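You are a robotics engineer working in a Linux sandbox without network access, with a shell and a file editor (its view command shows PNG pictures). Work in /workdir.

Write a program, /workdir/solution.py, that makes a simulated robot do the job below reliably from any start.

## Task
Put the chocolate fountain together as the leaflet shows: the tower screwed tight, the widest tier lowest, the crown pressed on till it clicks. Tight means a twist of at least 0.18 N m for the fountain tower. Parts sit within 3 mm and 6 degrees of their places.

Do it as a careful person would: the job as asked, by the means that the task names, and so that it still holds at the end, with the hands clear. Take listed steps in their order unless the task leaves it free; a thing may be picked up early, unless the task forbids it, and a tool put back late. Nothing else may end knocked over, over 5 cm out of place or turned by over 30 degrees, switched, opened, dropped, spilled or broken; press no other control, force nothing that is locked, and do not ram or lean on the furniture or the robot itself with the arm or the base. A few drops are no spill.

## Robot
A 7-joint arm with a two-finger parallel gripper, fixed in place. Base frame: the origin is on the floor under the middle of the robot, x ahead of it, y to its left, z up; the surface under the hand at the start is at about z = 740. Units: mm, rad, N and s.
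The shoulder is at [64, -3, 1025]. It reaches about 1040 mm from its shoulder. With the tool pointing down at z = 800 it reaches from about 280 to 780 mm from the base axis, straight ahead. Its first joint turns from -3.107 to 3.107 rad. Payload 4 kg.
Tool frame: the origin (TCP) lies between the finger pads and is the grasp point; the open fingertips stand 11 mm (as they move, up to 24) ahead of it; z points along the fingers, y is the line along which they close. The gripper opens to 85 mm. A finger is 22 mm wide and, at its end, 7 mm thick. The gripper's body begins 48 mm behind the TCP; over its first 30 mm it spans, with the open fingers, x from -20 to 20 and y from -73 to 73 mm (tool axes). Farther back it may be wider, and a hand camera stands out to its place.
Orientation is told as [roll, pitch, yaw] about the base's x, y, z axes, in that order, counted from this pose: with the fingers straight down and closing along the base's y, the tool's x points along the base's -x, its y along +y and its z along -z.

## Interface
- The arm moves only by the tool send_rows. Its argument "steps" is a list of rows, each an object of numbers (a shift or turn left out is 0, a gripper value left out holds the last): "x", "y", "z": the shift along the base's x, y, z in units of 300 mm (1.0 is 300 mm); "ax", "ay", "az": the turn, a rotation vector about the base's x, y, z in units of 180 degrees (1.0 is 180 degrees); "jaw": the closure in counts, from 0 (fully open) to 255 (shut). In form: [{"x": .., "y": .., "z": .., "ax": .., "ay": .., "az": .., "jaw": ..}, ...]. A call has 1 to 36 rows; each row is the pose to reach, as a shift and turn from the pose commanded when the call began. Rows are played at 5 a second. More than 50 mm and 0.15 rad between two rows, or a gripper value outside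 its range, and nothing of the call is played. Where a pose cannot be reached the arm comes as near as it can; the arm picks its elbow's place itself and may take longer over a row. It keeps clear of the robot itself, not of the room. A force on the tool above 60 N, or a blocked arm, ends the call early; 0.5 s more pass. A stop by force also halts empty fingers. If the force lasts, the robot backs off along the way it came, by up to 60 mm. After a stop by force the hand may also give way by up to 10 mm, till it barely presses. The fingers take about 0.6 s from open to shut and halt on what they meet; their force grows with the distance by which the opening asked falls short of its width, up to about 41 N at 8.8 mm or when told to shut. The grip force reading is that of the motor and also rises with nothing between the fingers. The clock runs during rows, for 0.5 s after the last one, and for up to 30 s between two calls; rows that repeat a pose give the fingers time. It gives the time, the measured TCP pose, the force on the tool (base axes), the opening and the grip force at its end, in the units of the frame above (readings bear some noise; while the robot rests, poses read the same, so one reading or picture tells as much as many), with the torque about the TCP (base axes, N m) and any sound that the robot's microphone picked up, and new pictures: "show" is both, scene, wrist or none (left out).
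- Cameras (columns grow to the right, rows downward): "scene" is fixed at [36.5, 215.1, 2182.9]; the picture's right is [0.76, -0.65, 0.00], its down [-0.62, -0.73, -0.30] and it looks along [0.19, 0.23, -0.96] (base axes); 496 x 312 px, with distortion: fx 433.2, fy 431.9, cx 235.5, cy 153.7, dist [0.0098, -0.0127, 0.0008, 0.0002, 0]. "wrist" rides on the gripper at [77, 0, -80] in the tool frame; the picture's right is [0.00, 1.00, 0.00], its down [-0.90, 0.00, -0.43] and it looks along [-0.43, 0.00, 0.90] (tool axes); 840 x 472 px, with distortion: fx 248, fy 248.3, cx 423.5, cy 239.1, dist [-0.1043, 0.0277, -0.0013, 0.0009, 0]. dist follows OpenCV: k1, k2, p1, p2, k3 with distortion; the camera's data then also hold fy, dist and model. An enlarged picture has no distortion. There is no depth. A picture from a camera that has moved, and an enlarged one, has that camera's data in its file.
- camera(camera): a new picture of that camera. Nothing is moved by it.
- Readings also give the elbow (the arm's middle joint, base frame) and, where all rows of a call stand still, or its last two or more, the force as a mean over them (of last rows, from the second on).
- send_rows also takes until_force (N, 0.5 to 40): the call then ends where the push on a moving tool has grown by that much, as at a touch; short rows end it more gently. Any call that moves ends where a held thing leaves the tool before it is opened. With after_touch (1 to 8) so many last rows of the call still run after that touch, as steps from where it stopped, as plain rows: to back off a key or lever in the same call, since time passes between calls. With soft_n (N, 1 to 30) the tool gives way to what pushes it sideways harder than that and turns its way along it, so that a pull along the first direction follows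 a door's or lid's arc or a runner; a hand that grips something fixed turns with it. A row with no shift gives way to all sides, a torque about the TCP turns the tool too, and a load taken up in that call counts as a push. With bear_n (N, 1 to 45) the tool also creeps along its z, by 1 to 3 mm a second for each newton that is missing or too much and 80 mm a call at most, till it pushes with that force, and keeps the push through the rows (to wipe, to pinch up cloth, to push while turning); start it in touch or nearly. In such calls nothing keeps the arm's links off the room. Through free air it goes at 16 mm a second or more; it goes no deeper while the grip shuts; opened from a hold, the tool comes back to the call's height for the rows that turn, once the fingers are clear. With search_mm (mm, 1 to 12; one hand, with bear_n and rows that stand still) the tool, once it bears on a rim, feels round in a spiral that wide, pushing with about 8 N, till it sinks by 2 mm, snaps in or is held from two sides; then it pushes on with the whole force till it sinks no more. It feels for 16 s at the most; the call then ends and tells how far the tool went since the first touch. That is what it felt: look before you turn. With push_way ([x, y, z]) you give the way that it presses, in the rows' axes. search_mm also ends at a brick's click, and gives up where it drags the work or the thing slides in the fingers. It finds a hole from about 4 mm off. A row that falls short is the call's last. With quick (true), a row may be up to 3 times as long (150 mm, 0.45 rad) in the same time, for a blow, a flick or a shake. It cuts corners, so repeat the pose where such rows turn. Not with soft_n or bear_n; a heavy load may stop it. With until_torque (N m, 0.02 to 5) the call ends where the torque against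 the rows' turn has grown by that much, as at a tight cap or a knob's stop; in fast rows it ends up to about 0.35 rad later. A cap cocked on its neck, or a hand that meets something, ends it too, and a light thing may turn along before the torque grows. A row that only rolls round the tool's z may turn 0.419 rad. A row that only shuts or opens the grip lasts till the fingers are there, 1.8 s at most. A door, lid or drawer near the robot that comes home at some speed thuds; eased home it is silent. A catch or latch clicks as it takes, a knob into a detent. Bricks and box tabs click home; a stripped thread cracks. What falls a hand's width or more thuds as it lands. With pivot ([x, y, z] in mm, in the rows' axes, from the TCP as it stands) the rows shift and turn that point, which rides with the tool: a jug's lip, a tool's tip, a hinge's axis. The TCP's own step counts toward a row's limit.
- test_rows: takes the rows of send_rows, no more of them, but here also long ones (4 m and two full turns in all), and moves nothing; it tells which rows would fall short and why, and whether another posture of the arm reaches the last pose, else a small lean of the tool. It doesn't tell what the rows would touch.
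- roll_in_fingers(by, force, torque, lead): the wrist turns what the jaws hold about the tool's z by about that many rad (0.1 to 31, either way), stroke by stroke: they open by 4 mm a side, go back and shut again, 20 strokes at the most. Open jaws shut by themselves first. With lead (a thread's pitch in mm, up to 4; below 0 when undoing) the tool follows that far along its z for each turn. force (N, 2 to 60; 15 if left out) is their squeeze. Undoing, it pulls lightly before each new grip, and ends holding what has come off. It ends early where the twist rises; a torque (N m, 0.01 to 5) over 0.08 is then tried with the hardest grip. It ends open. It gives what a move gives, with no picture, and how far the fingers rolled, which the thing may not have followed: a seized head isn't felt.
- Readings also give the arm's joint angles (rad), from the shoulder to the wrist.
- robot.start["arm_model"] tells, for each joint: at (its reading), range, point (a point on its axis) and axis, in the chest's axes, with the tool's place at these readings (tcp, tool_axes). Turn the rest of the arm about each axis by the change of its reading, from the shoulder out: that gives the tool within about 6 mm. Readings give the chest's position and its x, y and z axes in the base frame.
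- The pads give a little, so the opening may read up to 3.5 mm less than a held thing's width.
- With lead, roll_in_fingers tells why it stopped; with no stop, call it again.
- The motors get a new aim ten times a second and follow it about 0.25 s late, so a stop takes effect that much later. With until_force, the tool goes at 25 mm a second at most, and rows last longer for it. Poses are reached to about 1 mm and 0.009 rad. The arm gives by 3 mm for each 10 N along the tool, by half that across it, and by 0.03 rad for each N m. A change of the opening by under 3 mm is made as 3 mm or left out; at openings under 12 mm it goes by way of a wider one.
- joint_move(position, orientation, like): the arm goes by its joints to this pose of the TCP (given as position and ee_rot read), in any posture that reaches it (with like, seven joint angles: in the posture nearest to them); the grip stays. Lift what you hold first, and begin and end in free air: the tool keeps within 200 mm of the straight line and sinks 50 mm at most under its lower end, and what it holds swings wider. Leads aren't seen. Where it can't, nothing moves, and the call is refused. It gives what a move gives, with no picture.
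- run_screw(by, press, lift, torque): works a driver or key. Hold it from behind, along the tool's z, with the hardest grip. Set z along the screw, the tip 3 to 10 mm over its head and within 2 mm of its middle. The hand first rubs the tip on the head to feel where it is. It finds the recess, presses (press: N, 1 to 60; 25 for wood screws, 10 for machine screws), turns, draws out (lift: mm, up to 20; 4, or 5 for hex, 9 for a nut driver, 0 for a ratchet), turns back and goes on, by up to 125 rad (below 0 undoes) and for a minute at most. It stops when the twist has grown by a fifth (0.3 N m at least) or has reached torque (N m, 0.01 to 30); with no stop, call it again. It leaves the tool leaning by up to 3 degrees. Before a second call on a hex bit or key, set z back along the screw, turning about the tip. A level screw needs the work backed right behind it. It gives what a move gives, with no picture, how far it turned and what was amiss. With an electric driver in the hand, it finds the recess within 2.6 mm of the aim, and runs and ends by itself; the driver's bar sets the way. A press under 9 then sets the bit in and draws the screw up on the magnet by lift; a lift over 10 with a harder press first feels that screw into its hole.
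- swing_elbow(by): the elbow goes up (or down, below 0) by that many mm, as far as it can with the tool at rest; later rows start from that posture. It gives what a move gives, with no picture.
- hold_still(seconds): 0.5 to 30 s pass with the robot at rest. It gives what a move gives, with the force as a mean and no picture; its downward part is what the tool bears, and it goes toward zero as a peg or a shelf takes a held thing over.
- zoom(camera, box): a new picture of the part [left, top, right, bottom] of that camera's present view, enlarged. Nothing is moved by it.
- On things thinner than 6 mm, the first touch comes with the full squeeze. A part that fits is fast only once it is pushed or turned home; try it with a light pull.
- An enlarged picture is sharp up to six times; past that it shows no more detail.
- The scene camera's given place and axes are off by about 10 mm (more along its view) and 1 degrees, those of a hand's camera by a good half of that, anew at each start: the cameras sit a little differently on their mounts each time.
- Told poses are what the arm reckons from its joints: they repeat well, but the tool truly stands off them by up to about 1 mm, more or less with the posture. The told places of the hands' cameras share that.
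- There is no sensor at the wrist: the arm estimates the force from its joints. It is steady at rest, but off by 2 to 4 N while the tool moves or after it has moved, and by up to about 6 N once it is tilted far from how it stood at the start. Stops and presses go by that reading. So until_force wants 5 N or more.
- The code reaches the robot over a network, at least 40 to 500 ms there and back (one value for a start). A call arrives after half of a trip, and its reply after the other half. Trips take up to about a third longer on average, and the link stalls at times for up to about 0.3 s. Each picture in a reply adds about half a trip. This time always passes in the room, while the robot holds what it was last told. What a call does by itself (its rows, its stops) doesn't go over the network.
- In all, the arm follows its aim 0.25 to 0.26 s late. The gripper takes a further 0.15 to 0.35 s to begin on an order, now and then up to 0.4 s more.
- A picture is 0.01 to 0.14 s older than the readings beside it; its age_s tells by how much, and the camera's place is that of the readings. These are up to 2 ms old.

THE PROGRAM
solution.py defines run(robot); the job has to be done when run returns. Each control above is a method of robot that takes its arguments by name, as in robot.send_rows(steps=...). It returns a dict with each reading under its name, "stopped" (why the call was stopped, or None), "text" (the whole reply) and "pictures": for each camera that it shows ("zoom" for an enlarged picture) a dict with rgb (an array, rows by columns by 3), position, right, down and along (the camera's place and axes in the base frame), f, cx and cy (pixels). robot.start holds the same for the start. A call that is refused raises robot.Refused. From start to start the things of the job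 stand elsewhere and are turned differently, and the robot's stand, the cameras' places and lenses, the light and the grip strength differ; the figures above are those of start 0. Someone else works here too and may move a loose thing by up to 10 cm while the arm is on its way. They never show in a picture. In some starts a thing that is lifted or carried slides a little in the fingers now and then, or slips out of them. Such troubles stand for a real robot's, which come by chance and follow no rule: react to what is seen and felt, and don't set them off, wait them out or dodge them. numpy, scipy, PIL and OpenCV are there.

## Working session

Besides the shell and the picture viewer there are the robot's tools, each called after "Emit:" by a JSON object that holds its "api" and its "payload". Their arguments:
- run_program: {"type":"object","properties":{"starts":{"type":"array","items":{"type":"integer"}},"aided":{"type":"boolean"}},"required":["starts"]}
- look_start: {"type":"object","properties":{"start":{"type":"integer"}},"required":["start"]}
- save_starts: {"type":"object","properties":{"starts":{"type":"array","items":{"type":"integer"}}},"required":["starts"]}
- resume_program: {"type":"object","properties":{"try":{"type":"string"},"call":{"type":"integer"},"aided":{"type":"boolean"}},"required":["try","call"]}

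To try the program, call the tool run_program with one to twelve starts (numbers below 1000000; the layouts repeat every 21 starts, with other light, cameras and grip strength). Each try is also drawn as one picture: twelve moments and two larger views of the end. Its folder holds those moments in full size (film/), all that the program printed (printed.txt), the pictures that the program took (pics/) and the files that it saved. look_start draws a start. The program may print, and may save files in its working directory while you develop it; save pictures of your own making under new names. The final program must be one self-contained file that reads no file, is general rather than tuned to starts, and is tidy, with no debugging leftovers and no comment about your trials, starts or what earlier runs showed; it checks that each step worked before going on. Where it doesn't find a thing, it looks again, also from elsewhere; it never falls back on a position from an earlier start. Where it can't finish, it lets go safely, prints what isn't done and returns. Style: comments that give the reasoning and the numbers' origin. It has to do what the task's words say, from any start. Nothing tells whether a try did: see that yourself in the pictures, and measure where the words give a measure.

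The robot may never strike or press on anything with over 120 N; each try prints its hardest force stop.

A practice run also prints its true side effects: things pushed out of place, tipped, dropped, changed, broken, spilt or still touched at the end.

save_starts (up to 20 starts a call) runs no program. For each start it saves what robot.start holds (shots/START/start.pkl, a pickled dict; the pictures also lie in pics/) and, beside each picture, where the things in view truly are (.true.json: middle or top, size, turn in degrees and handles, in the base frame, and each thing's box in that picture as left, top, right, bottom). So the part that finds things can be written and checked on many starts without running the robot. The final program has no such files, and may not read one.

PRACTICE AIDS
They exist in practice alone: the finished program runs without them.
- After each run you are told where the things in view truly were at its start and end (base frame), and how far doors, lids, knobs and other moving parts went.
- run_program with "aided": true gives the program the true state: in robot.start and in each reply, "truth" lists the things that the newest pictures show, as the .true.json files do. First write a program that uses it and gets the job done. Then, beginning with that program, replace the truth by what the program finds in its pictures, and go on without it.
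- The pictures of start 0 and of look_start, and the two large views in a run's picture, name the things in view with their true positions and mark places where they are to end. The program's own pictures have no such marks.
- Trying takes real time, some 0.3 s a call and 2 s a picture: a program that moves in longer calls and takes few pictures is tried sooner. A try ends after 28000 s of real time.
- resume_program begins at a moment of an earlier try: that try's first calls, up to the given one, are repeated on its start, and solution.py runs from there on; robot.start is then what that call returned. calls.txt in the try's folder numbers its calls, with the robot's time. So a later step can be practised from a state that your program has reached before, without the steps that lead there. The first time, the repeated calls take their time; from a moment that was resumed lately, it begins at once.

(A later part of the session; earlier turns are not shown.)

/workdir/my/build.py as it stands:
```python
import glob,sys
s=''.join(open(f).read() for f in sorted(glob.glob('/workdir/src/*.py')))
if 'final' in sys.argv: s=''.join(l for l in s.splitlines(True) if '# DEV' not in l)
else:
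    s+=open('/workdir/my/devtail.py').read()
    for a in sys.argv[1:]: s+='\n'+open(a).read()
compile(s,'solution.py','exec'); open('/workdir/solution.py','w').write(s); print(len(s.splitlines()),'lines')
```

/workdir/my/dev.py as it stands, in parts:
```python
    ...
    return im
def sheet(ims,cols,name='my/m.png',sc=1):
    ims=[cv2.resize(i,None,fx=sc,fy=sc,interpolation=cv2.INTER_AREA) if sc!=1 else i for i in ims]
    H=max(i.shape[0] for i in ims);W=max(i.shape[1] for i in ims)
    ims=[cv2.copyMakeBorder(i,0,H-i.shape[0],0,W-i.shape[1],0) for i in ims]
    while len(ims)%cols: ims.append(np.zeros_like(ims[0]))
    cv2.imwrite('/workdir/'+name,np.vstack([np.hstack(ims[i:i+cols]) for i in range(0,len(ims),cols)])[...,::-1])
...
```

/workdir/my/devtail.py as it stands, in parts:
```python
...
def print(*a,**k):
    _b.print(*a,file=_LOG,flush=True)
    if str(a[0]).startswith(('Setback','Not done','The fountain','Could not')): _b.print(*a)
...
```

Emit:
{"api": "run_program", "payload": {"starts": [131,133,118,134], "aided": true}}

```text
start 131: the program ran to its end; ended at 400 s after 162 calls; force stops 0; side effects: none; picture: runs/054_start131/film.png
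truly, at the start (base frame, mm): fountain motor middle [241.0, 421.0, 806.0], turned -45.0 degrees; fountain bowl middle [96.0, 686.0, 773.0], turned -45.0 degrees; sealing ring middle [244.0, 615.0, 763.0], turned -45.0 degrees; spiral auger middle [502.0, 350.0, 853.0], turned -45.0 degrees; widest tier middle [66.0, 494.0, 770.0], turned -45.0 degrees; spacer sleeve middle [396.0, 528.0, 763.0], turned -146.0 degrees; wide tier middle [332.0, 210.0, 769.0], turned -73.0 degrees; spacer sleeve middle [169.0, 321.0, 763.0], turned -152.0 degrees; narrow tier middle [-96.0, 627.0, 768.0], turned -63.0 degrees; spacer sleeve middle [551.0, 191.0, 763.0], turned -51.0 degrees; narrowest tier middle [416.0, 96.0, 767.0], turned -112.0 degrees; fountain tower middle [189.0, 559.0, 772.0], turned -7.0 degrees; fountain crown middle [593.0, 326.0, 766.0], turned 31.0 degrees; fountain board middle [255.0, 435.0, 766.0], turned -45.0 degrees
truly, at the end (base frame, mm): fountain motor middle [241.0, 421.0, 806.0], turned -45.0 degrees; fountain bowl middle [241.0, 421.0, 858.0], turned -17.0 degrees; sealing ring middle [241.0, 421.0, 844.0], turned -57.0 degrees; spiral auger middle [502.0, 350.0, 853.0], turned -45.0 degrees; widest tier middle [66.0, 494.0, 770.0], turned -45.0 degrees; spacer sleeve middle [396.0, 528.0, 763.0], turned -146.0 degrees; wide tier middle [332.0, 210.0, 769.0], turned -73.0 degrees; spacer sleeve middle [169.0, 321.0, 763.0], turned -152.0 degrees; narrow tier middle [-96.0, 627.0, 768.0], turned -63.0 degrees; spacer sleeve middle [551.0, 191.0, 763.0], turned -51.0 degrees; narrowest tier middle [416.0, 96.0, 767.0], turned -112.0 degrees; fountain tower middle [241.0, 421.0, 943.0], turned -42.0 degrees; fountain crown middle [593.0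, 326.0, 766.0], turned 31.0 degrees; fountain board middle [255.0, 435.0, 766.0], turned -45.0 degrees
The fountain is together.

start 133: the program ran to its end; ended at 476 s after 235 calls; force stops 0; side effects: none; picture: runs/054_start133/film.png
truly, at the start (base frame, mm): fountain motor middle [221.0, 425.0, 806.0], turned -45.0 degrees; fountain bowl middle [77.0, 691.0, 773.0], turned -45.0 degrees; sealing ring middle [226.0, 619.0, 763.0], turned -45.0 degrees; spiral auger middle [483.0, 353.0, 853.0], turned -45.0 degrees; widest tier middle [47.0, 498.0, 770.0], turned -45.0 degrees; spacer sleeve middle [391.0, 318.0, 763.0], turned -75.0 degrees; wide tier middle [292.0, 228.0, 769.0], turned 145.0 degrees; spacer sleeve middle [375.0, 458.0, 763.0], turned 71.0 degrees; narrow tier middle [-122.0, 647.0, 768.0], turned -135.0 degrees; spacer sleeve middle [578.0, 194.0, 758.0], turned 177.0 degrees; narrowest tier middle [411.0, 139.0, 767.0], turned 103.0 degrees; fountain tower middle [542.0, 377.0, 768.0], turned 155.0 degrees; fountain crown middle [630.0, 271.0, 762.0], turned 69.0 degrees; fountain board middle [236.0, 439.0, 766.0], turned -45.0 degrees
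truly, at the end (base frame, mm): fountain motor middle [221.0, 423.0, 806.0], turned -47.0 degrees; fountain bowl middle [221.0, 424.0, 858.0], turned -26.0 degrees; sealing ring middle [222.0, 423.0, 844.0], turned -65.0 degrees; spiral auger middle [483.0, 354.0, 853.0], turned -45.0 degrees; widest tier middle [47.0, 498.0, 770.0], turned -45.0 degrees; spacer sleeve middle [391.0, 318.0, 763.0], turned -75.0 degrees; wide tier middle [292.0, 228.0, 769.0], turned 145.0 degrees; spacer sleeve middle [375.0, 458.0, 763.0], turned 71.0 degrees; narrow tier middle [-122.0, 647.0, 768.0], turned -135.0 degrees; spacer sleeve middle [578.0, 194.0, 758.0], turned 177.0 degrees; narrowest tier middle [411.0, 139.0, 767.0], turned 103.0 degrees; fountain tower middle [221.0, 423.0, 943.0], turned -54.0 degrees; fountain crown middle [630.0, 271.0, 762.0], turned 69.0 degrees; fountain board middle [236.0, 439.0, 766.0], turned -45.0 degrees
Setback: the sealing ring is not seen to sit right.
The fountain is together.

start 118: the program ran to its end; ended at 367 s after 154 calls; force stops 0; side effects: none; picture: runs/054_start118/film.png
truly, at the start (base frame, mm): fountain motor middle [314.0, 392.0, 806.0], turned 46.0 degrees; fountain bowl middle [126.0, 632.0, 773.0], turned -43.0 degrees; sealing ring middle [276.0, 565.0, 763.0], turned -43.0 degrees; spiral auger middle [542.0, 307.0, 853.0], turned -43.0 degrees; widest tier middle [102.0, 439.0, 770.0], turned -43.0 degrees; spacer sleeve middle [516.0, 260.0, 763.0], turned 136.0 degrees; wide tier middle [287.0, 204.0, 769.0], turned -126.0 degrees; spacer sleeve middle [501.0, 29.0, 763.0], turned -149.0 degrees; narrow tier middle [-66.0, 523.0, 768.0], turned 52.0 degrees; spacer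 sleeve middle [437.0, 302.0, 763.0], turned -26.0 degrees; narrowest tier middle [434.0, 92.0, 767.0], turned -43.0 degrees; fountain tower middle [625.0, 253.0, 769.0], turned 132.0 degrees; fountain crown middle [593.0, 109.0, 763.0], turned -92.0 degrees; fountain board middle [292.0, 385.0, 766.0], turned -43.0 degrees
truly, at the end (base frame, mm): fountain motor middle [313.0, 392.0, 806.0], turned 46.0 degrees; fountain bowl middle [314.0, 392.0, 858.0], turned -43.0 degrees; sealing ring middle [314.0, 393.0, 844.0], turned -53.0 degrees; spiral auger middle [542.0, 307.0, 853.0], turned -43.0 degrees; widest tier middle [102.0, 439.0, 770.0], turned -43.0 degrees; spacer sleeve middle [516.0, 260.0, 763.0], turned 136.0 degrees; wide tier middle [287.0, 204.0, 769.0], turned -126.0 degrees; spacer sleeve middle [501.0, 29.0, 763.0], turned -149.0 degrees; narrow tier middle [-66.0, 523.0, 768.0], turned 52.0 degrees; spacer sleeve middle [437.0, 302.0, 763.0], turned -26.0 degrees; narrowest tier middle [434.0, 92.0, 767.0], turned -43.0 degrees; fountain tower middle [313.0, 392.0, 943.0], turned 157.0 degrees; fountain crown middle [594.0, 109.0, 763.0], turned -92.0 degrees; fountain board middle [292.0, 385.0, 766.0], turned -43.0 degrees
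The fountain is together.

start 134: the program ran to its end; ended at 396 s after 168 calls; force stops 0; side effects: none; picture: runs/054_start134/film.png
truly, at the start (base frame, mm): fountain motor middle [308.0, 487.0, 806.0], turned -45.0 degrees; fountain bowl middle [163.0, 752.0, 773.0], turned -45.0 degrees; sealing ring middle [312.0, 681.0, 763.0], turned -45.0 degrees; spiral auger middle [570.0, 416.0, 853.0], turned -45.0 degrees; widest tier middle [134.0, 559.0, 770.0], turned -45.0 degrees; spacer sleeve middle [525.0, 442.0, 763.0], turned -138.0 degrees; wide tier middle [413.0, 242.0, 769.0], turned -23.0 degrees; spacer sleeve middle [612.0, 474.0, 758.0], turned 117.0 degrees; narrow tier middle [-51.0, 705.0, 766.0], turned -12.0 degrees; spacer sleeve middle [593.0, 233.0, 763.0], turned 42.0 degrees; narrowest tier middle [502.0, 113.0, 764.0], turned 54.0 degrees; fountain tower middle [734.0, 303.0, 760.0], turned -50.0 degrees; fountain crown middle [497.0, 527.0, 766.0], turned 178.0 degrees; fountain board middle [322.0, 501.0, 766.0], turned -45.0 degrees
truly, at the end (base frame, mm): fountain motor middle [308.0, 487.0, 806.0], turned -45.0 degrees; fountain bowl middle [308.0, 486.0, 858.0], turned -26.0 degrees; sealing ring middle [309.0, 486.0, 844.0], turned -59.0 degrees; spiral auger middle [570.0, 416.0, 853.0], turned -45.0 degrees; widest tier middle [134.0, 559.0, 770.0], turned -45.0 degrees; spacer sleeve middle [525.0, 442.0, 763.0], turned -138.0 degrees; wide tier middle [413.0, 242.0, 769.0], turned -23.0 degrees; spacer sleeve middle [612.0, 474.0, 758.0], turned 117.0 degrees; narrow tier middle [-51.0, 706.0, 766.0], turned -12.0 degrees; spacer sleeve middle [593.0, 233.0, 763.0], turned 42.0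 degrees; narrowest tier middle [501.0, 113.0, 764.0], turned 54.0 degrees; fountain tower middle [308.0, 487.0, 943.0], turned 59.0 degrees; fountain crown middle [497.0, 527.0, 766.0], turned 178.0 degrees; fountain board middle [322.0, 501.0, 766.0], turned -45.0 degrees
Setback: the tower has moved.
The fountain is together.
```

```bash
cd /workdir && for s in 131 133 118; do echo "=== $s"; awk '/^grip sealing/{p=1} /^grip tower/{exit} p' runs/054_start$s/log.txt | grep "^grip\|held\|down\|part off\|search\|Setback\|gap\|on stack\|guide" | grep -v dbg | cut -c1-110 | head -24; done; grep "^grip tower\|Setback" runs/054_start134/log.txt
```

```text
=== 131
grip sealing ring True 0.75 tilt 0.0 [ 0.    0.   18.06] open 66
  gap 47.9 7.2 [0.5, -0.9, 0.6]
  held [-0.79  0.98 -2.32] [-5.03 -0.47  0.04] y 0.38 -0.09 0.93 0.95
  held [-0. -0. -0.] [-0. -0.  0.] y 0.38 -0.09 0.97 0.97
  guide [-0.35 -0.16 -0.27] 0.86 0.86
  held [-0. -0. -0.] [-0. -0.  0.] y 0.38 -0.09 0.96 0.97
  down stopped in row 4: the force on [-0.   -0.05  7.23]
  held [0. 0. 0.] [-0. -0.  0.] y 0.38 -0.09 0.95 0.98
  part off [-0.18  0.56  6.62] tilt 0.42
  on stack [ 0.37 -0.37 -0.07] 0.21 0.98 0.99 0.78
=== 133
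grip sealing ring True 0.68 tilt 15.0 [-2.71  0.   20.18] open 66
  gap 48.1 11.1 [0.1, -0.9, -0.5]
  held [-1.48 -0.52 -1.19] [ 1.5  -1.56  0.4 ] y -0.42 0.03 0.85 0.84
  held [-0. -0. -0.] [0. 0. 0.] y -0.42 0.03 0.86 0.81
  guide [-0.32  0.12 -0.27] 0.87 0.87
  held [-0. -0. -0.] [0. 0. 0.] y -0.42 0.03 0.86 0.81
  down stopped in row 4: the force on [ 0.27 -0.92 10.84]
  held [-0.28  0.12 -1.93] [  0.38 -11.5   -0.19] y -0.29 0.03 0.93 0.97
  part off [ 0.62 -0.14 12.11] tilt 11.73
  held [-0.37 -0.06  0.36] [ 0.1  -3.92 -0.08] y -0.35 0.03 0.92 0.99
  down stopped in row 4: the force on [-0.07  0.4  11.12]
  held [-2.39 -0.09  0.92] [-0.85  7.   -0.27] y -0.48 0.02 0.8 0.82
  part off [0.24 0.38 8.7 ] tilt 6.91
  on stack [0.12 1.72 5.25] 0.44 0.47 0.27 0.78
  on stack [ 0.07  0.64 12.72] 28.15 0.96 0.96 0.89
Setback: the sealing ring is not seen to sit right.
  on stack [ 0.52 -0.96 11.11] 27.23 0.87 0.91 0.94
grip sealing ring True 1.24 tilt 0.0 [ 0.    0.   22.06] open 66
  gap 48.1 11.0 [-0.7, 0.3, -0.1]
  held [-1.11  0.06 -1.2 ] [ 0.64 -0.59  0.  ] y -0.38 0.01 0.96 0.99
  held [ 0. -0.  0.] [ 0. -0.  0.] y -0.38 0.01 0.97 0.96
  guide [-0.66  0.2  -0.03] 0.78 0.78
  held [ 0. -0.  0.] [ 0. -0.  0.] y -0.38 0.01 0.97 0.96
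  down stopped in row 2: the force on [ 0.23 -0.29 17.14]
=== 118
grip sealing ring True 0.85 tilt 15.0 [-2.71  0.   20.18] open 66
  gap 47.3 10.6 [-1.3, -1.2, 1.0]
  held [ 0.6   2.91 -1.28] [-1.88  1.01 -0.5 ] y 2.57 -0.03 0.92 0.88
  held [0. 0. 0.] [-0.  0. -0.] y 2.57 -0.03 0.94 0.9
  guide [ 0.06 -0.83  0.09] 0.83 0.83
  held [0. 0. 0.] [-0.  0. -0.] y 2.57 -0.03 0.94 0.9
  down stopped in row 4: the force on [-0.4   0.26  6.25]
  held [ 0. -0.  0.] [-0.  0. -0.] y 2.57 -0.03 0.92 0.92
  part off [-0.12  0.12  5.69] tilt 0.09
  on stack [0.6  0.42 0.69] 0.48 0.99 0.99 0.74
grip tower True 10.37 tilt 105.0 [-144.89    0.    -21.91] open 52
Setback: the tower has moved.
grip tower True 10.46 tilt 105.0 [-120.74    0.    -15.44] open 43
```

```bash
cd /workdir && python3 my/build.py final && python3 my/lint.py; awk 'length>120' solution.py; grep -c "DEV\|truth\|open(" solution.py; wc solution.py; ls src my
```

```text
2038 lines
undefined set()
0
  2038  15027 114893 solution.py
my:
__pycache__
a_new.pkl
a_old.pkl
b_10_001.png
b_11_001.png
b_12_001.png
b_15_001.png
b_16_001.png
b_17_001.png
b_17_078.png
b_18_001.png
b_19_001.png
b_1_001.png
b_2_001.png
b_2_084.png
b_2_086.png
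b_3_001.png
b_3_075.png
b_3_093.png
b_3_097.png
b_3_099.png
b_3_112.png
b_4_001.png
b_5_001.png
b_6_001.png
b_7_001.png
b_7_104.png
b_7_106.png
b_8_001.png
b_9_001.png
base.py
bench.py
build.py
cal0.pkl
cfg.py
collect.py
cs.py
data.py
dev.py
devtail.py
drop.py
e1.py
e2.py
e3.py
e4.py
e5.py
ed.py
ends
exp.py
geo.py
hand.py
kin_test.py
lint.py
m.png
m104.png
m2.png
m20.png
mont.py
montage0.py
o1.txt
o2.txt
oA.txt
oB.txt
ov00.png
ov01.png
ov02.png
ov03.png
ov04.png
ov05.png
ov06.png
ov07.png
ov08.png
ov09.png
ov10.png
ov11.png
ov12.png
ov13.png
ov14.png
ov15.png
ov16.png
ov17.png
ov18.png
ov19.png
ov20.png
ov21.png
ov22.png
ov23.png
ov24.png
ov25.png
ov26.png
ov27.png
ov28.png
ov29.png
ov30.png
ov31.png
ov32.png
ov33.png
ov34.png
ov35.png
ov36.png
ov37.png
ov38.png
ov39.png
ov40.png
plan_test.py
r_032_start21.png
r_032_start22.png
r_032_start25.png
r_032_start26.png
r_032_start30.png
r_032_start31.png
r_032_start32.png
r_039_start56.png
r_039_start57.png
r_039_start65.png
r_039_start66.png
r_039_start67.png
rb.py
rect.py
res.py
resume.txt
rum.py
scenes0.png
scenes1.png
short.py
slips.py
solution_22of22.py
solution_v10.py
src_v1
src_v2
src_v3
src_v4
src_v5
src_v6
src_v7
src_v8
src_v9
st.py
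stats.py
stop_after.py
stop_tower.py
t.py
t1.py
t10.py
t11.py
t12.py
t13.py
t134.py
t134b.py
t14.py
t15.py
t16.py
t17.py
t18.py
t19.py
t2.py
t3.py
t4.py
t5.py
t6.py
t7.py
t8.py
t9.py
t_aug.py
t_aug2.py
t_aug3.py
t_aug4.py
t_aug5.py
t_aug6.py
t_aug7.py
truths.py
wall.py
watch.py
x1.py
x2.py
x3.py
x4.py
x5.py
x6.py

src:
10_shapes.py
20_vision.py
30_finding.py
40_arm.py
50_planning.py
60_scout.py
70_job.py
```

Emit:
{"api": "run_program", "payload": {"starts": [136,137,138,139,140,141,142,143,144,145,146,155]}}

```text
start 136: the program ran to its end; ended at 1164 s after 511 calls; force stops 0; side effects: none; picture: runs/055_start136/film.png
truly, at the start (base frame, mm): fountain motor middle [237.0, 487.0, 806.0], turned -45.0 degrees; fountain bowl middle [92.0, 752.0, 773.0], turned -45.0 degrees; sealing ring middle [241.0, 681.0, 763.0], turned -45.0 degrees; spiral auger middle [499.0, 416.0, 853.0], turned -45.0 degrees; widest tier middle [63.0, 559.0, 770.0], turned -45.0 degrees; spacer sleeve middle [363.0, 554.0, 763.0], turned 26.0 degrees; wide tier middle [555.0, 252.0, 769.0], turned -158.0 degrees; spacer sleeve middle [385.0, 439.0, 763.0], turned -103.0 degrees; narrow tier middle [-74.0, 636.0, 768.0], turned 45.0 degrees; spacer sleeve middle [484.0, 153.0, 759.0], turned -44.0 degrees; narrowest tier middle [386.0, 204.0, 767.0], turned -45.0 degrees; fountain tower middle [460.0, 359.0, 772.0], turned 72.0 degrees; fountain crown middle [625.0, 397.0, 760.0], turned 28.0 degrees; fountain board middle [252.0, 501.0, 766.0], turned -45.0 degrees
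truly, at the end (base frame, mm): fountain motor middle [237.0, 487.0, 806.0], turned -45.0 degrees; fountain bowl middle [238.0, 486.0, 858.0], turned -17.0 degrees; spiral auger middle [237.0, 488.0, 961.0], turned -34.0 degrees; widest tier middle [238.0, 487.0, 887.0], turned 15.0 degrees; wide tier middle [237.0, 486.0, 928.0], turned -37.0 degrees; narrow tier middle [238.0, 487.0, 969.0], turned 27.0 degrees; narrowest tier middle [237.0, 486.0, 1010.0], turned 14.0 degrees; fountain tower middle [237.0, 487.0, 943.0], turned -152.0 degrees; fountain crown middle [237.0, 487.0, 1042.0], turned 94.0 degrees; fountain board middle [252.0, 501.0, 766.0], turned -45.0 degrees
Setback: the arm fell short on its way (the held thing left the tool; the commanded pose is now the measured one).
Setback: there is no room to grip the narrowest tier.
The fountain is together.

start 137: the program ran to its end; ended at 1062 s after 489 calls; force stops 0; side effects: none; picture: runs/055_start137/film.png
truly, at the start (base frame, mm): fountain motor middle [346.0, 365.0, 806.0], turned -45.0 degrees; fountain bowl middle [201.0, 630.0, 773.0], turned -45.0 degrees; sealing ring middle [349.0, 560.0, 763.0], turned -45.0 degrees; spiral auger middle [608.0, 295.0, 853.0], turned -45.0 degrees; widest tier middle [143.0, 419.0, 770.0], turned 48.0 degrees; spacer sleeve middle [652.0, 154.0, 763.0], turned 123.0 degrees; wide tier middle [414.0, 185.0, 769.0], turned -45.0 degrees; spacer sleeve middle [232.0, 291.0, 763.0], turned 152.0 degrees; narrow tier middle [-7.0, 563.0, 768.0], turned -73.0 degrees; spacer sleeve middle [543.0, 23.0, 763.0], turned -103.0 degrees; narrowest tier middle [495.0, 83.0, 767.0], turned -45.0 degrees; fountain tower middle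 [422.0, 501.0, 772.0], turned 116.0 degrees; fountain crown middle [754.0, 239.0, 763.0], turned 31.0 degrees; fountain board middle [360.0, 379.0, 766.0], turned -45.0 degrees
truly, at the end (base frame, mm): fountain motor middle [346.0, 365.0, 806.0], turned -45.0 degrees; fountain bowl middle [347.0, 365.0, 858.0], turned -72.0 degrees; spiral auger middle [345.0, 364.0, 961.0], turned 28.0 degrees; widest tier middle [347.0, 366.0, 887.0], turned 35.0 degrees; wide tier middle [347.0, 365.0, 928.0], turned -35.0 degrees; narrow tier middle [346.0, 365.0, 969.0], turned -112.0 degrees; narrowest tier middle [346.0, 364.0, 1010.0], turned 15.0 degrees; fountain tower middle [346.0, 365.0, 943.0], turned -73.0 degrees; fountain crown middle [346.0, 365.0, 1042.0], turned 102.0 degrees; fountain board middle [360.0, 379.0, 766.0], turned -45.0 degrees
Setback: the spacer sleeve sticks fast.
The fountain is together.

start 138: the program ran to its end; ended at 1282 s after 508 calls; force stops 0; side effects: none; picture: runs/055_start138/film.png
truly, at the start (base frame, mm): fountain motor middle [346.0, 371.0, 806.0], turned -45.0 degrees; fountain bowl middle [201.0, 636.0, 773.0], turned -45.0 degrees; sealing ring middle [350.0, 565.0, 763.0], turned -45.0 degrees; spiral auger middle [608.0, 300.0, 853.0], turned -45.0 degrees; widest tier middle [136.0, 422.0, 770.0], turned 58.0 degrees; spacer sleeve middle [270.0, 283.0, 763.0], turned -55.0 degrees; wide tier middle [413.0, 191.0, 769.0], turned -45.0 degrees; spacer sleeve middle [483.0, 266.0, 763.0], turned 176.0 degrees; narrow tier middle [-7.0, 573.0, 768.0], turned 59.0 degrees; spacer sleeve middle [701.0, 266.0, 763.0], turned 122.0 degrees; narrowest tier middle [489.0, 39.0,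 767.0], turned -96.0 degrees; fountain tower middle [542.0, 116.0, 773.0], turned 152.0 degrees; fountain crown middle [650.0, 357.0, 761.0], turned 36.0 degrees
truly, at the end (base frame, mm): fountain motor middle [347.0, 371.0, 806.0], turned -45.0 degrees; fountain bowl middle [347.0, 370.0, 858.0], turned -65.0 degrees; spiral auger middle [348.0, 372.0, 961.0], turned -13.0 degrees; widest tier middle [346.0, 371.0, 887.0], turned 48.0 degrees; wide tier middle [347.0, 371.0, 928.0], turned -35.0 degrees; narrow tier middle [347.0, 371.0, 969.0], turned 17.0 degrees; narrowest tier middle [347.0, 371.0, 1010.0], turned -62.0 degrees; fountain tower middle [347.0, 371.0, 943.0], turned -84.0 degrees; fountain crown middle [347.0, 371.0, 1042.0], turned 61.0 degrees; fountain board middle [361.0, 385.0, 766.0], turned -45.0 degrees
Setback: the tower is no longer where it was.
Setback: the narrowest tier is not in the fingers.
Setback: the arm fell short on its way (the held thing left the tool; the commanded pose is now the measured one).
The fountain is together.

start 139: the program ran to its end; ended at 954 s after 454 calls; force stops 0; side effects: none; picture: runs/055_start139/film.png
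truly, at the start (base frame, mm): fountain motor middle [314.0, 392.0, 806.0], turned 46.0 degrees; fountain bowl middle [126.0, 632.0, 773.0], turned -43.0 degrees; sealing ring middle [276.0, 565.0, 763.0], turned -43.0 degrees; spiral auger middle [542.0, 307.0, 853.0], turned -43.0 degrees; widest tier middle [102.0, 439.0, 770.0], turned -43.0 degrees; spacer sleeve middle [516.0, 260.0, 763.0], turned 136.0 degrees; wide tier middle [287.0, 204.0, 769.0], turned -126.0 degrees; spacer sleeve middle [501.0, 29.0, 763.0], turned -149.0 degrees; narrow tier middle [-66.0, 523.0, 768.0], turned 52.0 degrees; spacer sleeve middle [437.0, 302.0, 763.0], turned -26.0 degrees; narrowest tier middle [434.0, 92.0, 767.0], turned -43.0 degrees; fountain tower middle [625.0, 253.0, 769.0], turned 132.0 degrees; fountain crown middle [593.0, 109.0, 763.0], turned -92.0 degrees
truly, at the end (base frame, mm): fountain motor middle [314.0, 393.0, 806.0], turned 46.0 degrees; fountain bowl middle [314.0, 392.0, 858.0], turned -42.0 degrees; spiral auger middle [315.0, 393.0, 961.0], turned -33.0 degrees; widest tier middle [313.0, 393.0, 887.0], turned -43.0 degrees; wide tier middle [314.0, 392.0, 928.0], turned -165.0 degrees; narrow tier middle [313.0, 393.0, 969.0], turned 3.0 degrees; narrowest tier middle [314.0, 393.0, 1010.0], turned 6.0 degrees; fountain tower middle [314.0, 393.0, 943.0], turned 159.0 degrees; fountain crown middle [314.0, 393.0, 1042.0], turned 79.0 degrees; fountain board middle [292.0, 385.0, 766.0], turned -43.0 degrees
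The fountain is together.

start 140: the program ran to its end; ended at 1022 s after 461 calls; force stops 0; side effects: none; picture: runs/055_start140/film.png
truly, at the start (base frame, mm): fountain motor middle [183.0, 463.0, 806.0], turned -45.0 degrees; fountain bowl middle [38.0, 728.0, 773.0], turned -45.0 degrees; sealing ring middle [187.0, 658.0, 763.0], turned -45.0 degrees; spiral auger middle [445.0, 393.0, 853.0], turned -45.0 degrees; widest tier middle [9.0, 536.0, 770.0], turned -45.0 degrees; spacer sleeve middle [272.0, 563.0, 763.0], turned 106.0 degrees; wide tier middle [251.0, 283.0, 769.0], turned -45.0 degrees; spacer sleeve middle [144.0, 332.0, 763.0], turned -153.0 degrees; narrow tier middle [-189.0, 657.0, 764.0], turned -143.0 degrees; spacer sleeve middle [392.0, 120.0, 763.0], turned -84.0 degrees; narrowest tier middle [332.0, 181.0, 767.0], turned -45.0 degrees; fountain tower middle [481.0, 203.0, 770.0], turned -107.0 degrees; fountain crown middle [376.0, 409.0, 766.0], turned -52.0 degrees; fountain board middle [197.0, 477.0, 766.0], turned -45.0 degrees
truly, at the end (base frame, mm): fountain motor middle [183.0, 463.0, 806.0], turned -45.0 degrees; fountain bowl middle [184.0, 464.0, 858.0], turned -13.0 degrees; spiral auger middle [182.0, 463.0, 961.0], turned 125.0 degrees; widest tier middle [183.0, 463.0, 887.0], turned 16.0 degrees; wide tier middle [183.0, 463.0, 928.0], turned -73.0 degrees; narrow tier middle [183.0, 463.0, 969.0], turned -149.0 degrees; narrowest tier middle [183.0, 462.0, 1010.0], turned 8.0 degrees; fountain tower middle [183.0, 463.0, 943.0], turned -51.0 degrees; fountain crown middle [183.0, 463.0, 1042.0], turned -12.0 degrees; fountain board middle [197.0, 477.0, 766.0], turned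 -45.0 degrees
The fountain is together.

start 141: the program ran to its end; ended at 1133 s after 534 calls; force stops 0; side effects: none; picture: runs/055_start141/film.png
truly, at the start (base frame, mm): fountain motor middle [342.0, 441.0, 806.0], turned -45.0 degrees; fountain bowl middle [199.0, 708.0, 773.0], turned -45.0 degrees; sealing ring middle [347.0, 636.0, 763.0], turned -45.0 degrees; spiral auger middle [603.0, 369.0, 853.0], turned -45.0 degrees; widest tier middle [168.0, 515.0, 770.0], turned -45.0 degrees; spacer sleeve middle [711.0, 363.0, 757.0], turned 87.0 degrees; wide tier middle [469.0, 326.0, 769.0], turned 162.0 degrees; spacer sleeve middle [586.0, 479.0, 759.0], turned 61.0 degrees; narrow tier middle [0.0, 609.0, 768.0], turned 97.0 degrees; spacer sleeve middle [642.0, 425.0, 759.0], turned 125.0 degrees; narrowest tier middle [431.0, 174.0, 767.0], turned 149.0 degrees; fountain tower middle [691.0, 259.0, 769.0], turned -167.0 degrees; fountain crown middle [554.0, 92.0, 766.0], turned -131.0 degrees; fountain board middle [356.0, 455.0, 766.0], turned -45.0 degrees
truly, at the end (base frame, mm): fountain motor middle [342.0, 441.0, 806.0], turned -46.0 degrees; fountain bowl middle [343.0, 441.0, 858.0], turned -33.0 degrees; spiral auger middle [341.0, 443.0, 961.0], turned -29.0 degrees; widest tier middle [342.0, 441.0, 887.0], turned -55.0 degrees; wide tier middle [342.0, 441.0, 928.0], turned 175.0 degrees; narrow tier middle [342.0, 441.0, 969.0], turned 58.0 degrees; narrowest tier middle [342.0, 442.0, 1010.0], turned 170.0 degrees; fountain tower middle [342.0, 441.0, 943.0], turned -81.0 degrees; fountain crown middle [342.0, 441.0, 1042.0], turned -62.0 degrees; fountain board middle [356.0, 455.0, 766.0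], turned -45.0 degrees
Setback: the auger is not in the fingers.
Setback: the wide tier is not in the fingers.
Setback: the narrowest tier is no longer where it was.
The fountain is together.

start 142: the program ran to its end; ended at 1294 s after 510 calls; force stops 0; side effects: none; picture: runs/055_start142/film.png
truly, at the start (base frame, mm): fountain motor middle [273.0, 522.0, 806.0], turned -45.0 degrees; fountain bowl middle [128.0, 787.0, 773.0], turned -45.0 degrees; sealing ring middle [276.0, 716.0, 763.0], turned -45.0 degrees; spiral auger middle [534.0, 451.0, 853.0], turned -45.0 degrees; widest tier middle [98.0, 595.0, 770.0], turned -45.0 degrees; spacer sleeve middle [617.0, 354.0, 763.0], turned 155.0 degrees; wide tier middle [431.0, 306.0, 769.0], turned 142.0 degrees; spacer sleeve middle [481.0, 412.0, 763.0], turned 149.0 degrees; narrow tier middle [-21.0, 688.0, 768.0], turned -45.0 degrees; spacer sleeve middle [522.0, 526.0, 763.0], turned -95.0 degrees; narrowest tier middle [550.0, 248.0, 767.0], turned 92.0 degrees; fountain tower middle [363.0, 663.0, 769.0], turned 93.0 degrees; fountain crown middle [418.0, 554.0, 766.0], turned -46.0 degrees; fountain board middle [287.0, 536.0, 766.0], turned -45.0 degrees
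truly, at the end (base frame, mm): fountain motor middle [273.0, 521.0, 806.0], turned -46.0 degrees; fountain bowl middle [273.0, 521.0, 858.0], turned -19.0 degrees; spiral auger middle [273.0, 520.0, 961.0], turned 94.0 degrees; widest tier middle [273.0, 521.0, 887.0], turned -65.0 degrees; wide tier middle [273.0, 522.0, 928.0], turned 156.0 degrees; narrow tier middle [273.0, 520.0, 969.0], turned -65.0 degrees; narrowest tier middle [272.0, 521.0, 1010.0], turned 143.0 degrees; fountain tower middle [273.0, 521.0, 943.0], turned -12.0 degrees; fountain crown middle [273.0, 521.0, 1042.0], turned -50.0 degrees; fountain board middle [287.0, 536.0, 766.0], turned -45.0 degrees
Setback: the spacer sleeve is no longer where it was.
The fountain is together.

start 143: the program ran to its end; ended at 1017 s after 481 calls; force stops 0; side effects: none; picture: runs/055_start143/film.png
truly, at the start (base frame, mm): fountain motor middle [255.0, 491.0, 806.0], turned -6.0 degrees; fountain bowl middle [125.0, 794.0, 773.0], turned -46.0 degrees; sealing ring middle [272.0, 720.0, 763.0], turned -46.0 degrees; spiral auger middle [525.0, 450.0, 853.0], turned -46.0 degrees; widest tier middle [91.0, 602.0, 770.0], turned -46.0 degrees; spacer sleeve middle [491.0, 174.0, 759.0], turned -67.0 degrees; wide tier middle [338.0, 294.0, 769.0], turned -61.0 degrees; spacer sleeve middle [578.0, 500.0, 757.0], turned -135.0 degrees; narrow tier middle [-25.0, 698.0, 768.0], turned -46.0 degrees; spacer sleeve middle [505.0, 267.0, 763.0], turned 147.0 degrees; narrowest tier middle [665.0, 392.0, 764.0], turned -139.0 degrees; fountain tower middle [560.0, 357.0, 772.0], turned -33.0 degrees; fountain crown middle [352.0, 615.0, 766.0], turned -133.0 degrees
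truly, at the end (base frame, mm): fountain motor middle [255.0, 491.0, 806.0], turned -6.0 degrees; fountain bowl middle [256.0, 491.0, 858.0], turned -19.0 degrees; spiral auger middle [254.0, 491.0, 961.0], turned -37.0 degrees; widest tier middle [256.0, 491.0, 887.0], turned -66.0 degrees; wide tier middle [255.0, 491.0, 928.0], turned 60.0 degrees; narrow tier middle [255.0, 490.0, 969.0], turned -63.0 degrees; narrowest tier middle [255.0, 491.0, 1010.0], turned -32.0 degrees; fountain tower middle [255.0, 491.0, 943.0], turned 157.0 degrees; fountain crown middle [255.0, 491.0, 1042.0], turned -133.0 degrees; fountain board middle [279.0, 540.0, 766.0], turned -46.0 degrees
Setback: the tower is no longer where it was.
Setback: there is no clear way for the arm.
The fountain is together.

start 144: the program ran to its end; ended at 1173 s after 533 calls; force stops 0; side effects: none; picture: runs/055_start144/film.png
truly, at the start (base frame, mm): fountain motor middle [273.0, 522.0, 806.0], turned -45.0 degrees; fountain bowl middle [128.0, 787.0, 773.0], turned -45.0 degrees; sealing ring middle [276.0, 716.0, 763.0], turned -45.0 degrees; spiral auger middle [534.0, 451.0, 853.0], turned -45.0 degrees; widest tier middle [98.0, 595.0, 770.0], turned -45.0 degrees; spacer sleeve middle [423.0, 397.0, 763.0], turned -122.0 degrees; wide tier middle [340.0, 342.0, 769.0], turned -45.0 degrees; spacer sleeve middle [408.0, 602.0, 763.0], turned 149.0 degrees; narrow tier middle [-90.0, 741.0, 766.0], turned -47.0 degrees; spacer sleeve middle [450.0, 466.0, 763.0], turned 142.0 degrees; narrowest tier middle [391.0, 236.0, 767.0], turned -56.0 degrees; fountain tower middle [536.0, 212.0, 768.0], turned -67.0 degrees; fountain crown middle [619.0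, 397.0, 766.0], turned -170.0 degrees; fountain board middle [287.0, 536.0, 766.0], turned -45.0 degrees
truly, at the end (base frame, mm): fountain motor middle [273.0, 522.0, 806.0], turned -45.0 degrees; fountain bowl middle [273.0, 522.0, 858.0], turned -27.0 degrees; spiral auger middle [273.0, 522.0, 961.0], turned 93.0 degrees; widest tier middle [273.0, 522.0, 887.0], turned -48.0 degrees; wide tier middle [273.0, 522.0, 928.0], turned -44.0 degrees; narrow tier middle [273.0, 522.0, 969.0], turned -77.0 degrees; narrowest tier middle [273.0, 522.0, 1010.0], turned -25.0 degrees; fountain tower middle [273.0, 522.0, 943.0], turned -94.0 degrees; fountain crown middle [273.0, 522.0, 1042.0], turned -137.0 degrees; fountain board middle [287.0, 536.0, 766.0], turned -45.0 degrees
Setback: the widest tier is not in the fingers.
Setback: the arm fell short on its way (the held thing left the tool; the commanded pose is now the measured one).
The fountain is together.

start 145: the program ran to its end; ended at 1026 s after 450 calls; force stops 0; side effects: none; picture: runs/055_start145/film.png
truly, at the start (base frame, mm): fountain motor middle [337.0, 539.0, 806.0], turned 145.0 degrees; fountain bowl middle [114.0, 723.0, 773.0], turned -45.0 degrees; sealing ring middle [263.0, 653.0, 763.0], turned -45.0 degrees; spiral auger middle [523.0, 390.0, 853.0], turned -45.0 degrees; widest tier middle [86.0, 531.0, 770.0], turned -45.0 degrees; spacer sleeve middle [408.0, 421.0, 763.0], turned -134.0 degrees; wide tier middle [333.0, 237.0, 769.0], turned -44.0 degrees; spacer sleeve middle [389.0, 136.0, 763.0], turned -172.0 degrees; narrow tier middle [-80.0, 669.0, 768.0], turned 142.0 degrees; spacer sleeve middle [431.0, 313.0, 763.0], turned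 127.0 degrees; narrowest tier middle [575.0, 186.0, 764.0], turned -45.0 degrees; fountain tower middle [508.0, 512.0, 767.0], turned 97.0 degrees; fountain crown middle [267.0, 377.0, 766.0], turned 12.0 degrees; fountain board middle [275.0, 473.0, 766.0], turned -45.0 degrees
truly, at the end (base frame, mm): fountain motor middle [337.0, 539.0, 806.0], turned 146.0 degrees; fountain bowl middle [337.0, 539.0, 858.0], turned -64.0 degrees; spiral auger middle [336.0, 539.0, 961.0], turned 35.0 degrees; widest tier middle [337.0, 539.0, 887.0], turned -95.0 degrees; wide tier middle [338.0, 539.0, 928.0], turned -24.0 degrees; narrow tier middle [338.0, 539.0, 969.0], turned 103.0 degrees; narrowest tier middle [337.0, 540.0, 1010.0], turned -25.0 degrees; fountain tower middle [337.0, 539.0, 943.0], turned -53.0 degrees; fountain crown middle [337.0, 539.0, 1042.0], turned 33.0 degrees; fountain board middle [275.0, 473.0, 766.0], turned -45.0 degrees
The fountain is together.

start 146: the program ran to its end; ended at 1019 s after 478 calls; force stops 0; side effects: none; picture: runs/055_start146/film.png
truly, at the start (base frame, mm): fountain motor middle [414.0, 310.0, 806.0], turned -45.0 degrees; fountain bowl middle [269.0, 575.0, 773.0], turned -45.0 degrees; sealing ring middle [418.0, 504.0, 763.0], turned -45.0 degrees; spiral auger middle [676.0, 239.0, 853.0], turned -45.0 degrees; widest tier middle [240.0, 383.0, 770.0], turned -45.0 degrees; spacer sleeve middle [755.0, 54.0, 757.0], turned -43.0 degrees; wide tier middle [540.0, 53.0, 769.0], turned -156.0 degrees; spacer sleeve middle [583.0, 197.0, 763.0], turned 48.0 degrees; narrow tier middle [59.0, 518.0, 768.0], turned 8.0 degrees; spacer sleeve middle [702.0, 171.0, 763.0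], turned -99.0 degrees; narrowest tier middle [691.0, 3.0, 764.0], turned 14.0 degrees; fountain tower middle [526.0, 387.0, 772.0], turned 123.0 degrees; fountain crown middle [800.0, 215.0, 761.0], turned 24.0 degrees; fountain board middle [428.0, 324.0, 766.0], turned -45.0 degrees
truly, at the end (base frame, mm): fountain motor middle [414.0, 310.0, 806.0], turned -45.0 degrees; fountain bowl middle [414.0, 310.0, 858.0], turned -82.0 degrees; spiral auger middle [414.0, 308.0, 961.0], turned -23.0 degrees; widest tier middle [415.0, 310.0, 887.0], turned -92.0 degrees; wide tier middle [415.0, 309.0, 928.0], turned -107.0 degrees; narrow tier middle [415.0, 309.0, 969.0], turned -55.0 degrees; narrowest tier middle [415.0, 310.0, 1010.0], turned 21.0 degrees; fountain tower middle [414.0, 310.0, 943.0], turned -163.0 degrees; fountain crown middle [414.0, 310.0, 1042.0], turned 68.0 degrees; fountain board middle [428.0, 324.0, 766.0], turned -45.0 degrees
Setback: the tower is no longer where it was.
Setback: the arm fell short on its way (the held thing left the tool; the commanded pose is now the measured one).
The fountain is together.

start 155: the program ran to its end; ended at 995 s after 464 calls; force stops 0; side effects: none; picture: runs/055_start155/film.png
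truly, at the start (base frame, mm): fountain motor middle [308.0, 486.0, 806.0], turned -45.0 degrees; fountain bowl middle [163.0, 752.0, 773.0], turned -45.0 degrees; sealing ring middle [312.0, 681.0, 763.0], turned -45.0 degrees; spiral auger middle [570.0, 416.0, 853.0], turned -45.0 degrees; widest tier middle [134.0, 559.0, 770.0], turned -45.0 degrees; spacer sleeve middle [525.0, 442.0, 763.0], turned -139.0 degrees; wide tier middle [413.0, 242.0, 769.0], turned -23.0 degrees; spacer sleeve middle [612.0, 474.0, 758.0], turned 117.0 degrees; narrow tier middle [-50.0, 705.0, 766.0], turned -12.0 degrees; spacer sleeve middle [593.0, 233.0, 763.0], turned 42.0 degrees; narrowest tier middle [502.0, 113.0, 764.0], turned 54.0 degrees; fountain tower middle [734.0, 303.0, 760.0], turned -50.0 degrees; fountain crown middle [497.0, 527.0, 766.0], turned 178.0 degrees
truly, at the end (base frame, mm): fountain motor middle [307.0, 487.0, 806.0], turned -45.0 degrees; fountain bowl middle [307.0, 487.0, 858.0], turned -24.0 degrees; spiral auger middle [306.0, 488.0, 961.0], turned 94.0 degrees; widest tier middle [307.0, 486.0, 887.0], turned -55.0 degrees; wide tier middle [307.0, 486.0, 928.0], turned -1.0 degrees; narrow tier middle [306.0, 487.0, 969.0], turned -24.0 degrees; narrowest tier middle [307.0, 486.0, 1010.0], turned 77.0 degrees; fountain tower middle [307.0, 487.0, 943.0], turned 64.0 degrees; fountain crown middle [307.0, 487.0, 1042.0], turned -170.0 degrees; fountain board middle [322.0, 501.0, 766.0], turned -45.0 degrees
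Setback: the spacer sleeve has moved.
The fountain is together.
```

```bash
cd /workdir && ls runs/055_start136 runs/055_start136/film && for s in 136 137 138 139 140 141 142 143 144 145 146 155; do echo "== $s"; cat runs/055_start$s/printed.txt; done; sed -n 1,30p runs/055_start136/calls.txt; cat my/mont.py; cat my/slips.py
```

```text
runs/055_start136:
calls.txt
film
film.png
pics
printed.txt
solution.py

runs/055_start136/film:
00_0s.png
01_34s.png
02_60s.png
03_123s.png
04_177s.png
05_224s.png
06_388s.png
07_480s.png
08_660s.png
09_911s.png
10_1026s.png
11_1164s.png
== 136
Setback: the arm fell short on its way (the held thing left the tool; the commanded pose is now the measured one).
Setback: there is no room to grip the narrowest tier.
The fountain is together.
== 137
Setback: the spacer sleeve sticks fast.
The fountain is together.
== 138
Setback: the tower is no longer where it was.
Setback: the narrowest tier is not in the fingers.
Setback: the arm fell short on its way (the held thing left the tool; the commanded pose is now the measured one).
The fountain is together.
== 139
The fountain is together.
== 140
The fountain is together.
== 141
Setback: the auger is not in the fingers.
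Setback: the wide tier is not in the fingers.
Setback: the narrowest tier is no longer where it was.
The fountain is together.
== 142
Setback: the spacer sleeve is no longer where it was.
The fountain is together.
== 143
Setback: the tower is no longer where it was.
Setback: there is no clear way for the arm.
The fountain is together.
== 144
Setback: the widest tier is not in the fingers.
Setback: the arm fell short on its way (the held thing left the tool; the commanded pose is now the measured one).
The fountain is together.
== 145
The fountain is together.
== 146
Setback: the tower is no longer where it was.
Setback: the arm fell short on its way (the held thing left the tool; the commanded pose is now the measured one).
The fountain is together.
== 155
Setback: the spacer sleeve has moved.
The fountain is together.
1 1.9 s joint_move
2 4.5 s joint_move
3 7.0 s joint_move
4 9.6 s joint_move
5 12.2 s joint_move
6 12.3 s zoom
7 14.7 s joint_move
8 14.9 s zoom
9 17.4 s joint_move
10 20.2 s joint_move
11 23.1 s joint_move
12 25.9 s joint_move
13 28.7 s joint_move
14 28.9 s zoom
15 30.8 s joint_move
16 33.7 s joint_move
17 36.6 s joint_move
18 39.5 s joint_move
19 39.6 s zoom
20 41.1 s joint_move
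21 43.0 s joint_move
22 43.1 s zoom
23 46.3 s joint_move
24 49.5 s joint_move
25 52.6 s joint_move
26 52.7 s zoom
27 54.4 s send_rows
28 57.2 s joint_move
29 60.0 s joint_move
30 63.0 s joint_move
import sys,cv2,numpy as np,os
# usage: mont.py out cols scale rot files...
out,cols,sc,rot=sys.argv[1],int(sys.argv[2]),float(sys.argv[3]),int(sys.argv[4])
ims=[]
for f in sys.argv[5:]:
    im=cv2.imread(f)
    if rot: im=im[::-1,::-1].copy()
    im=cv2.resize(im,None,fx=sc,fy=sc,interpolation=cv2.INTER_AREA)
    cv2.putText(im,os.path.basename(f)[:-4],(3,14),0,0.5,(0,255,255),1)
    ims.append(im)
H=max(i.shape[0] for i in ims);W=max(i.shape[1] for i in ims)
ims=[cv2.copyMakeBorder(i,0,H-i.shape[0],0,W-i.shape[1],0) for i in ims]
while len(ims)%cols: ims.append(np.zeros_like(ims[0]))
cv2.imwrite(out,np.vstack([np.hstack(ims[i:i+cols]) for i in range(0,len(ims),cols)]))
import glob,re,sys
for f in sorted(glob.glob('/workdir/runs/0[2-9]*/log.txt')):
    L=open(f).read().split('\n'); part=None; drop=False
    for i,l in enumerate(L):
        if l.startswith('grip '): part=l[5:].split(' True')[0].split(' False')[0]; drop=False
        if l.startswith('DROP'): drop=True
        if 'NOTE' in l and 'left the tool' in l and not drop:
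            t=[x.strip() for x in L[i:i+30] if 'TRUTH' in x and part and part in x][:1]
            print(f.split('/')[3],part,re.findall(r'\[[^\]]*\]',l)[-1:],[re.sub('TRUTH|fountain','',x)[:90] for x in t])
```

View /workdir/runs/055_start136/film.png

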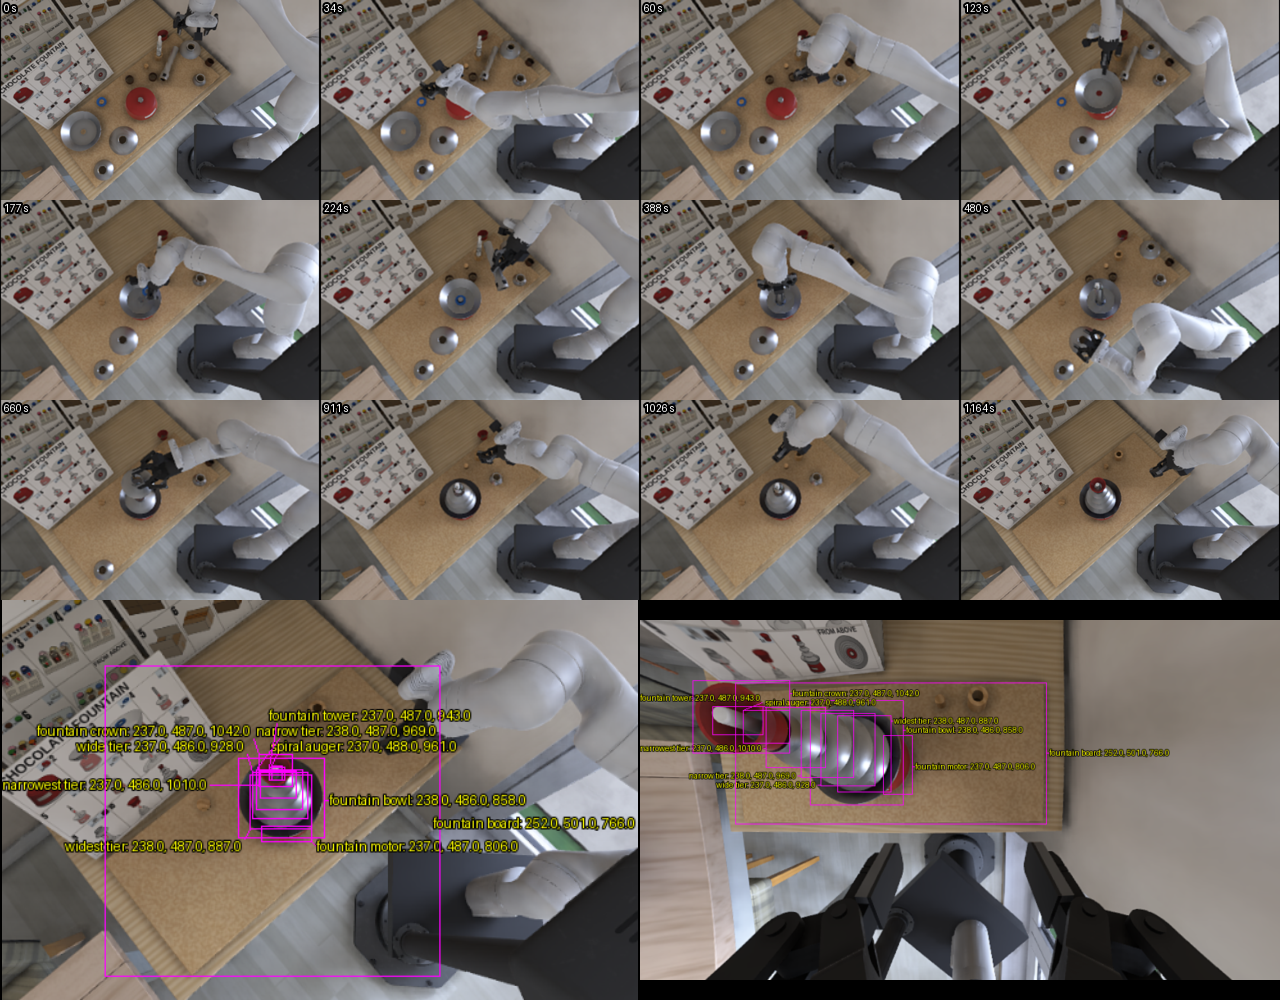

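```bash
cd /workdir && python3 - <<'E'
import cv2,numpy as np
ims=[]
for s in [136,137,138,139,140,141,142,143,144,145,146,155]:
    im=cv2.imread(f'runs/055_start{s}/film.png')
    import glob
    f=sorted(glob.glob(f'runs/055_start{s}/film/*.png'))[-1]
    a=cv2.imread(f); 
    cv2.putText(a,str(s),(3,20),0,0.7,(0,255,255),2); ims.append(a)
print(ims[0].shape)
cv2.imwrite('my/m.png',np.vstack([np.hstack(ims[i:i+3]) for i in range(0,12,3)]))
E
for s in 136 137 138 141 143 144 146; do echo "== $s"; grep -v "joint_move$\|zoom$\|send_rows$\|camera$\|hold_still$\|test_rows$" runs/055_start$s/calls.txt | head -40; done; ls runs/055_start136/pics | wc -l
```

```text
(400, 640, 3)
== 136
144 326.4 s roll_in_fingers
145 388.1 s roll_in_fingers
146 402.6 s roll_in_fingers
== 137
137 330.3 s roll_in_fingers
138 388.8 s roll_in_fingers
== 138
163 468.5 s roll_in_fingers
164 517.7 s roll_in_fingers
== 141
141 309.9 s roll_in_fingers
142 364.8 s roll_in_fingers
== 143
174 391.1 s roll_in_fingers
175 446.1 s roll_in_fingers
== 144
138 319.0 s roll_in_fingers
139 374.9 s roll_in_fingers
== 146
158 374.4 s roll_in_fingers
159 430.6 s roll_in_fingers
288
```

View /workdir/my/m.png

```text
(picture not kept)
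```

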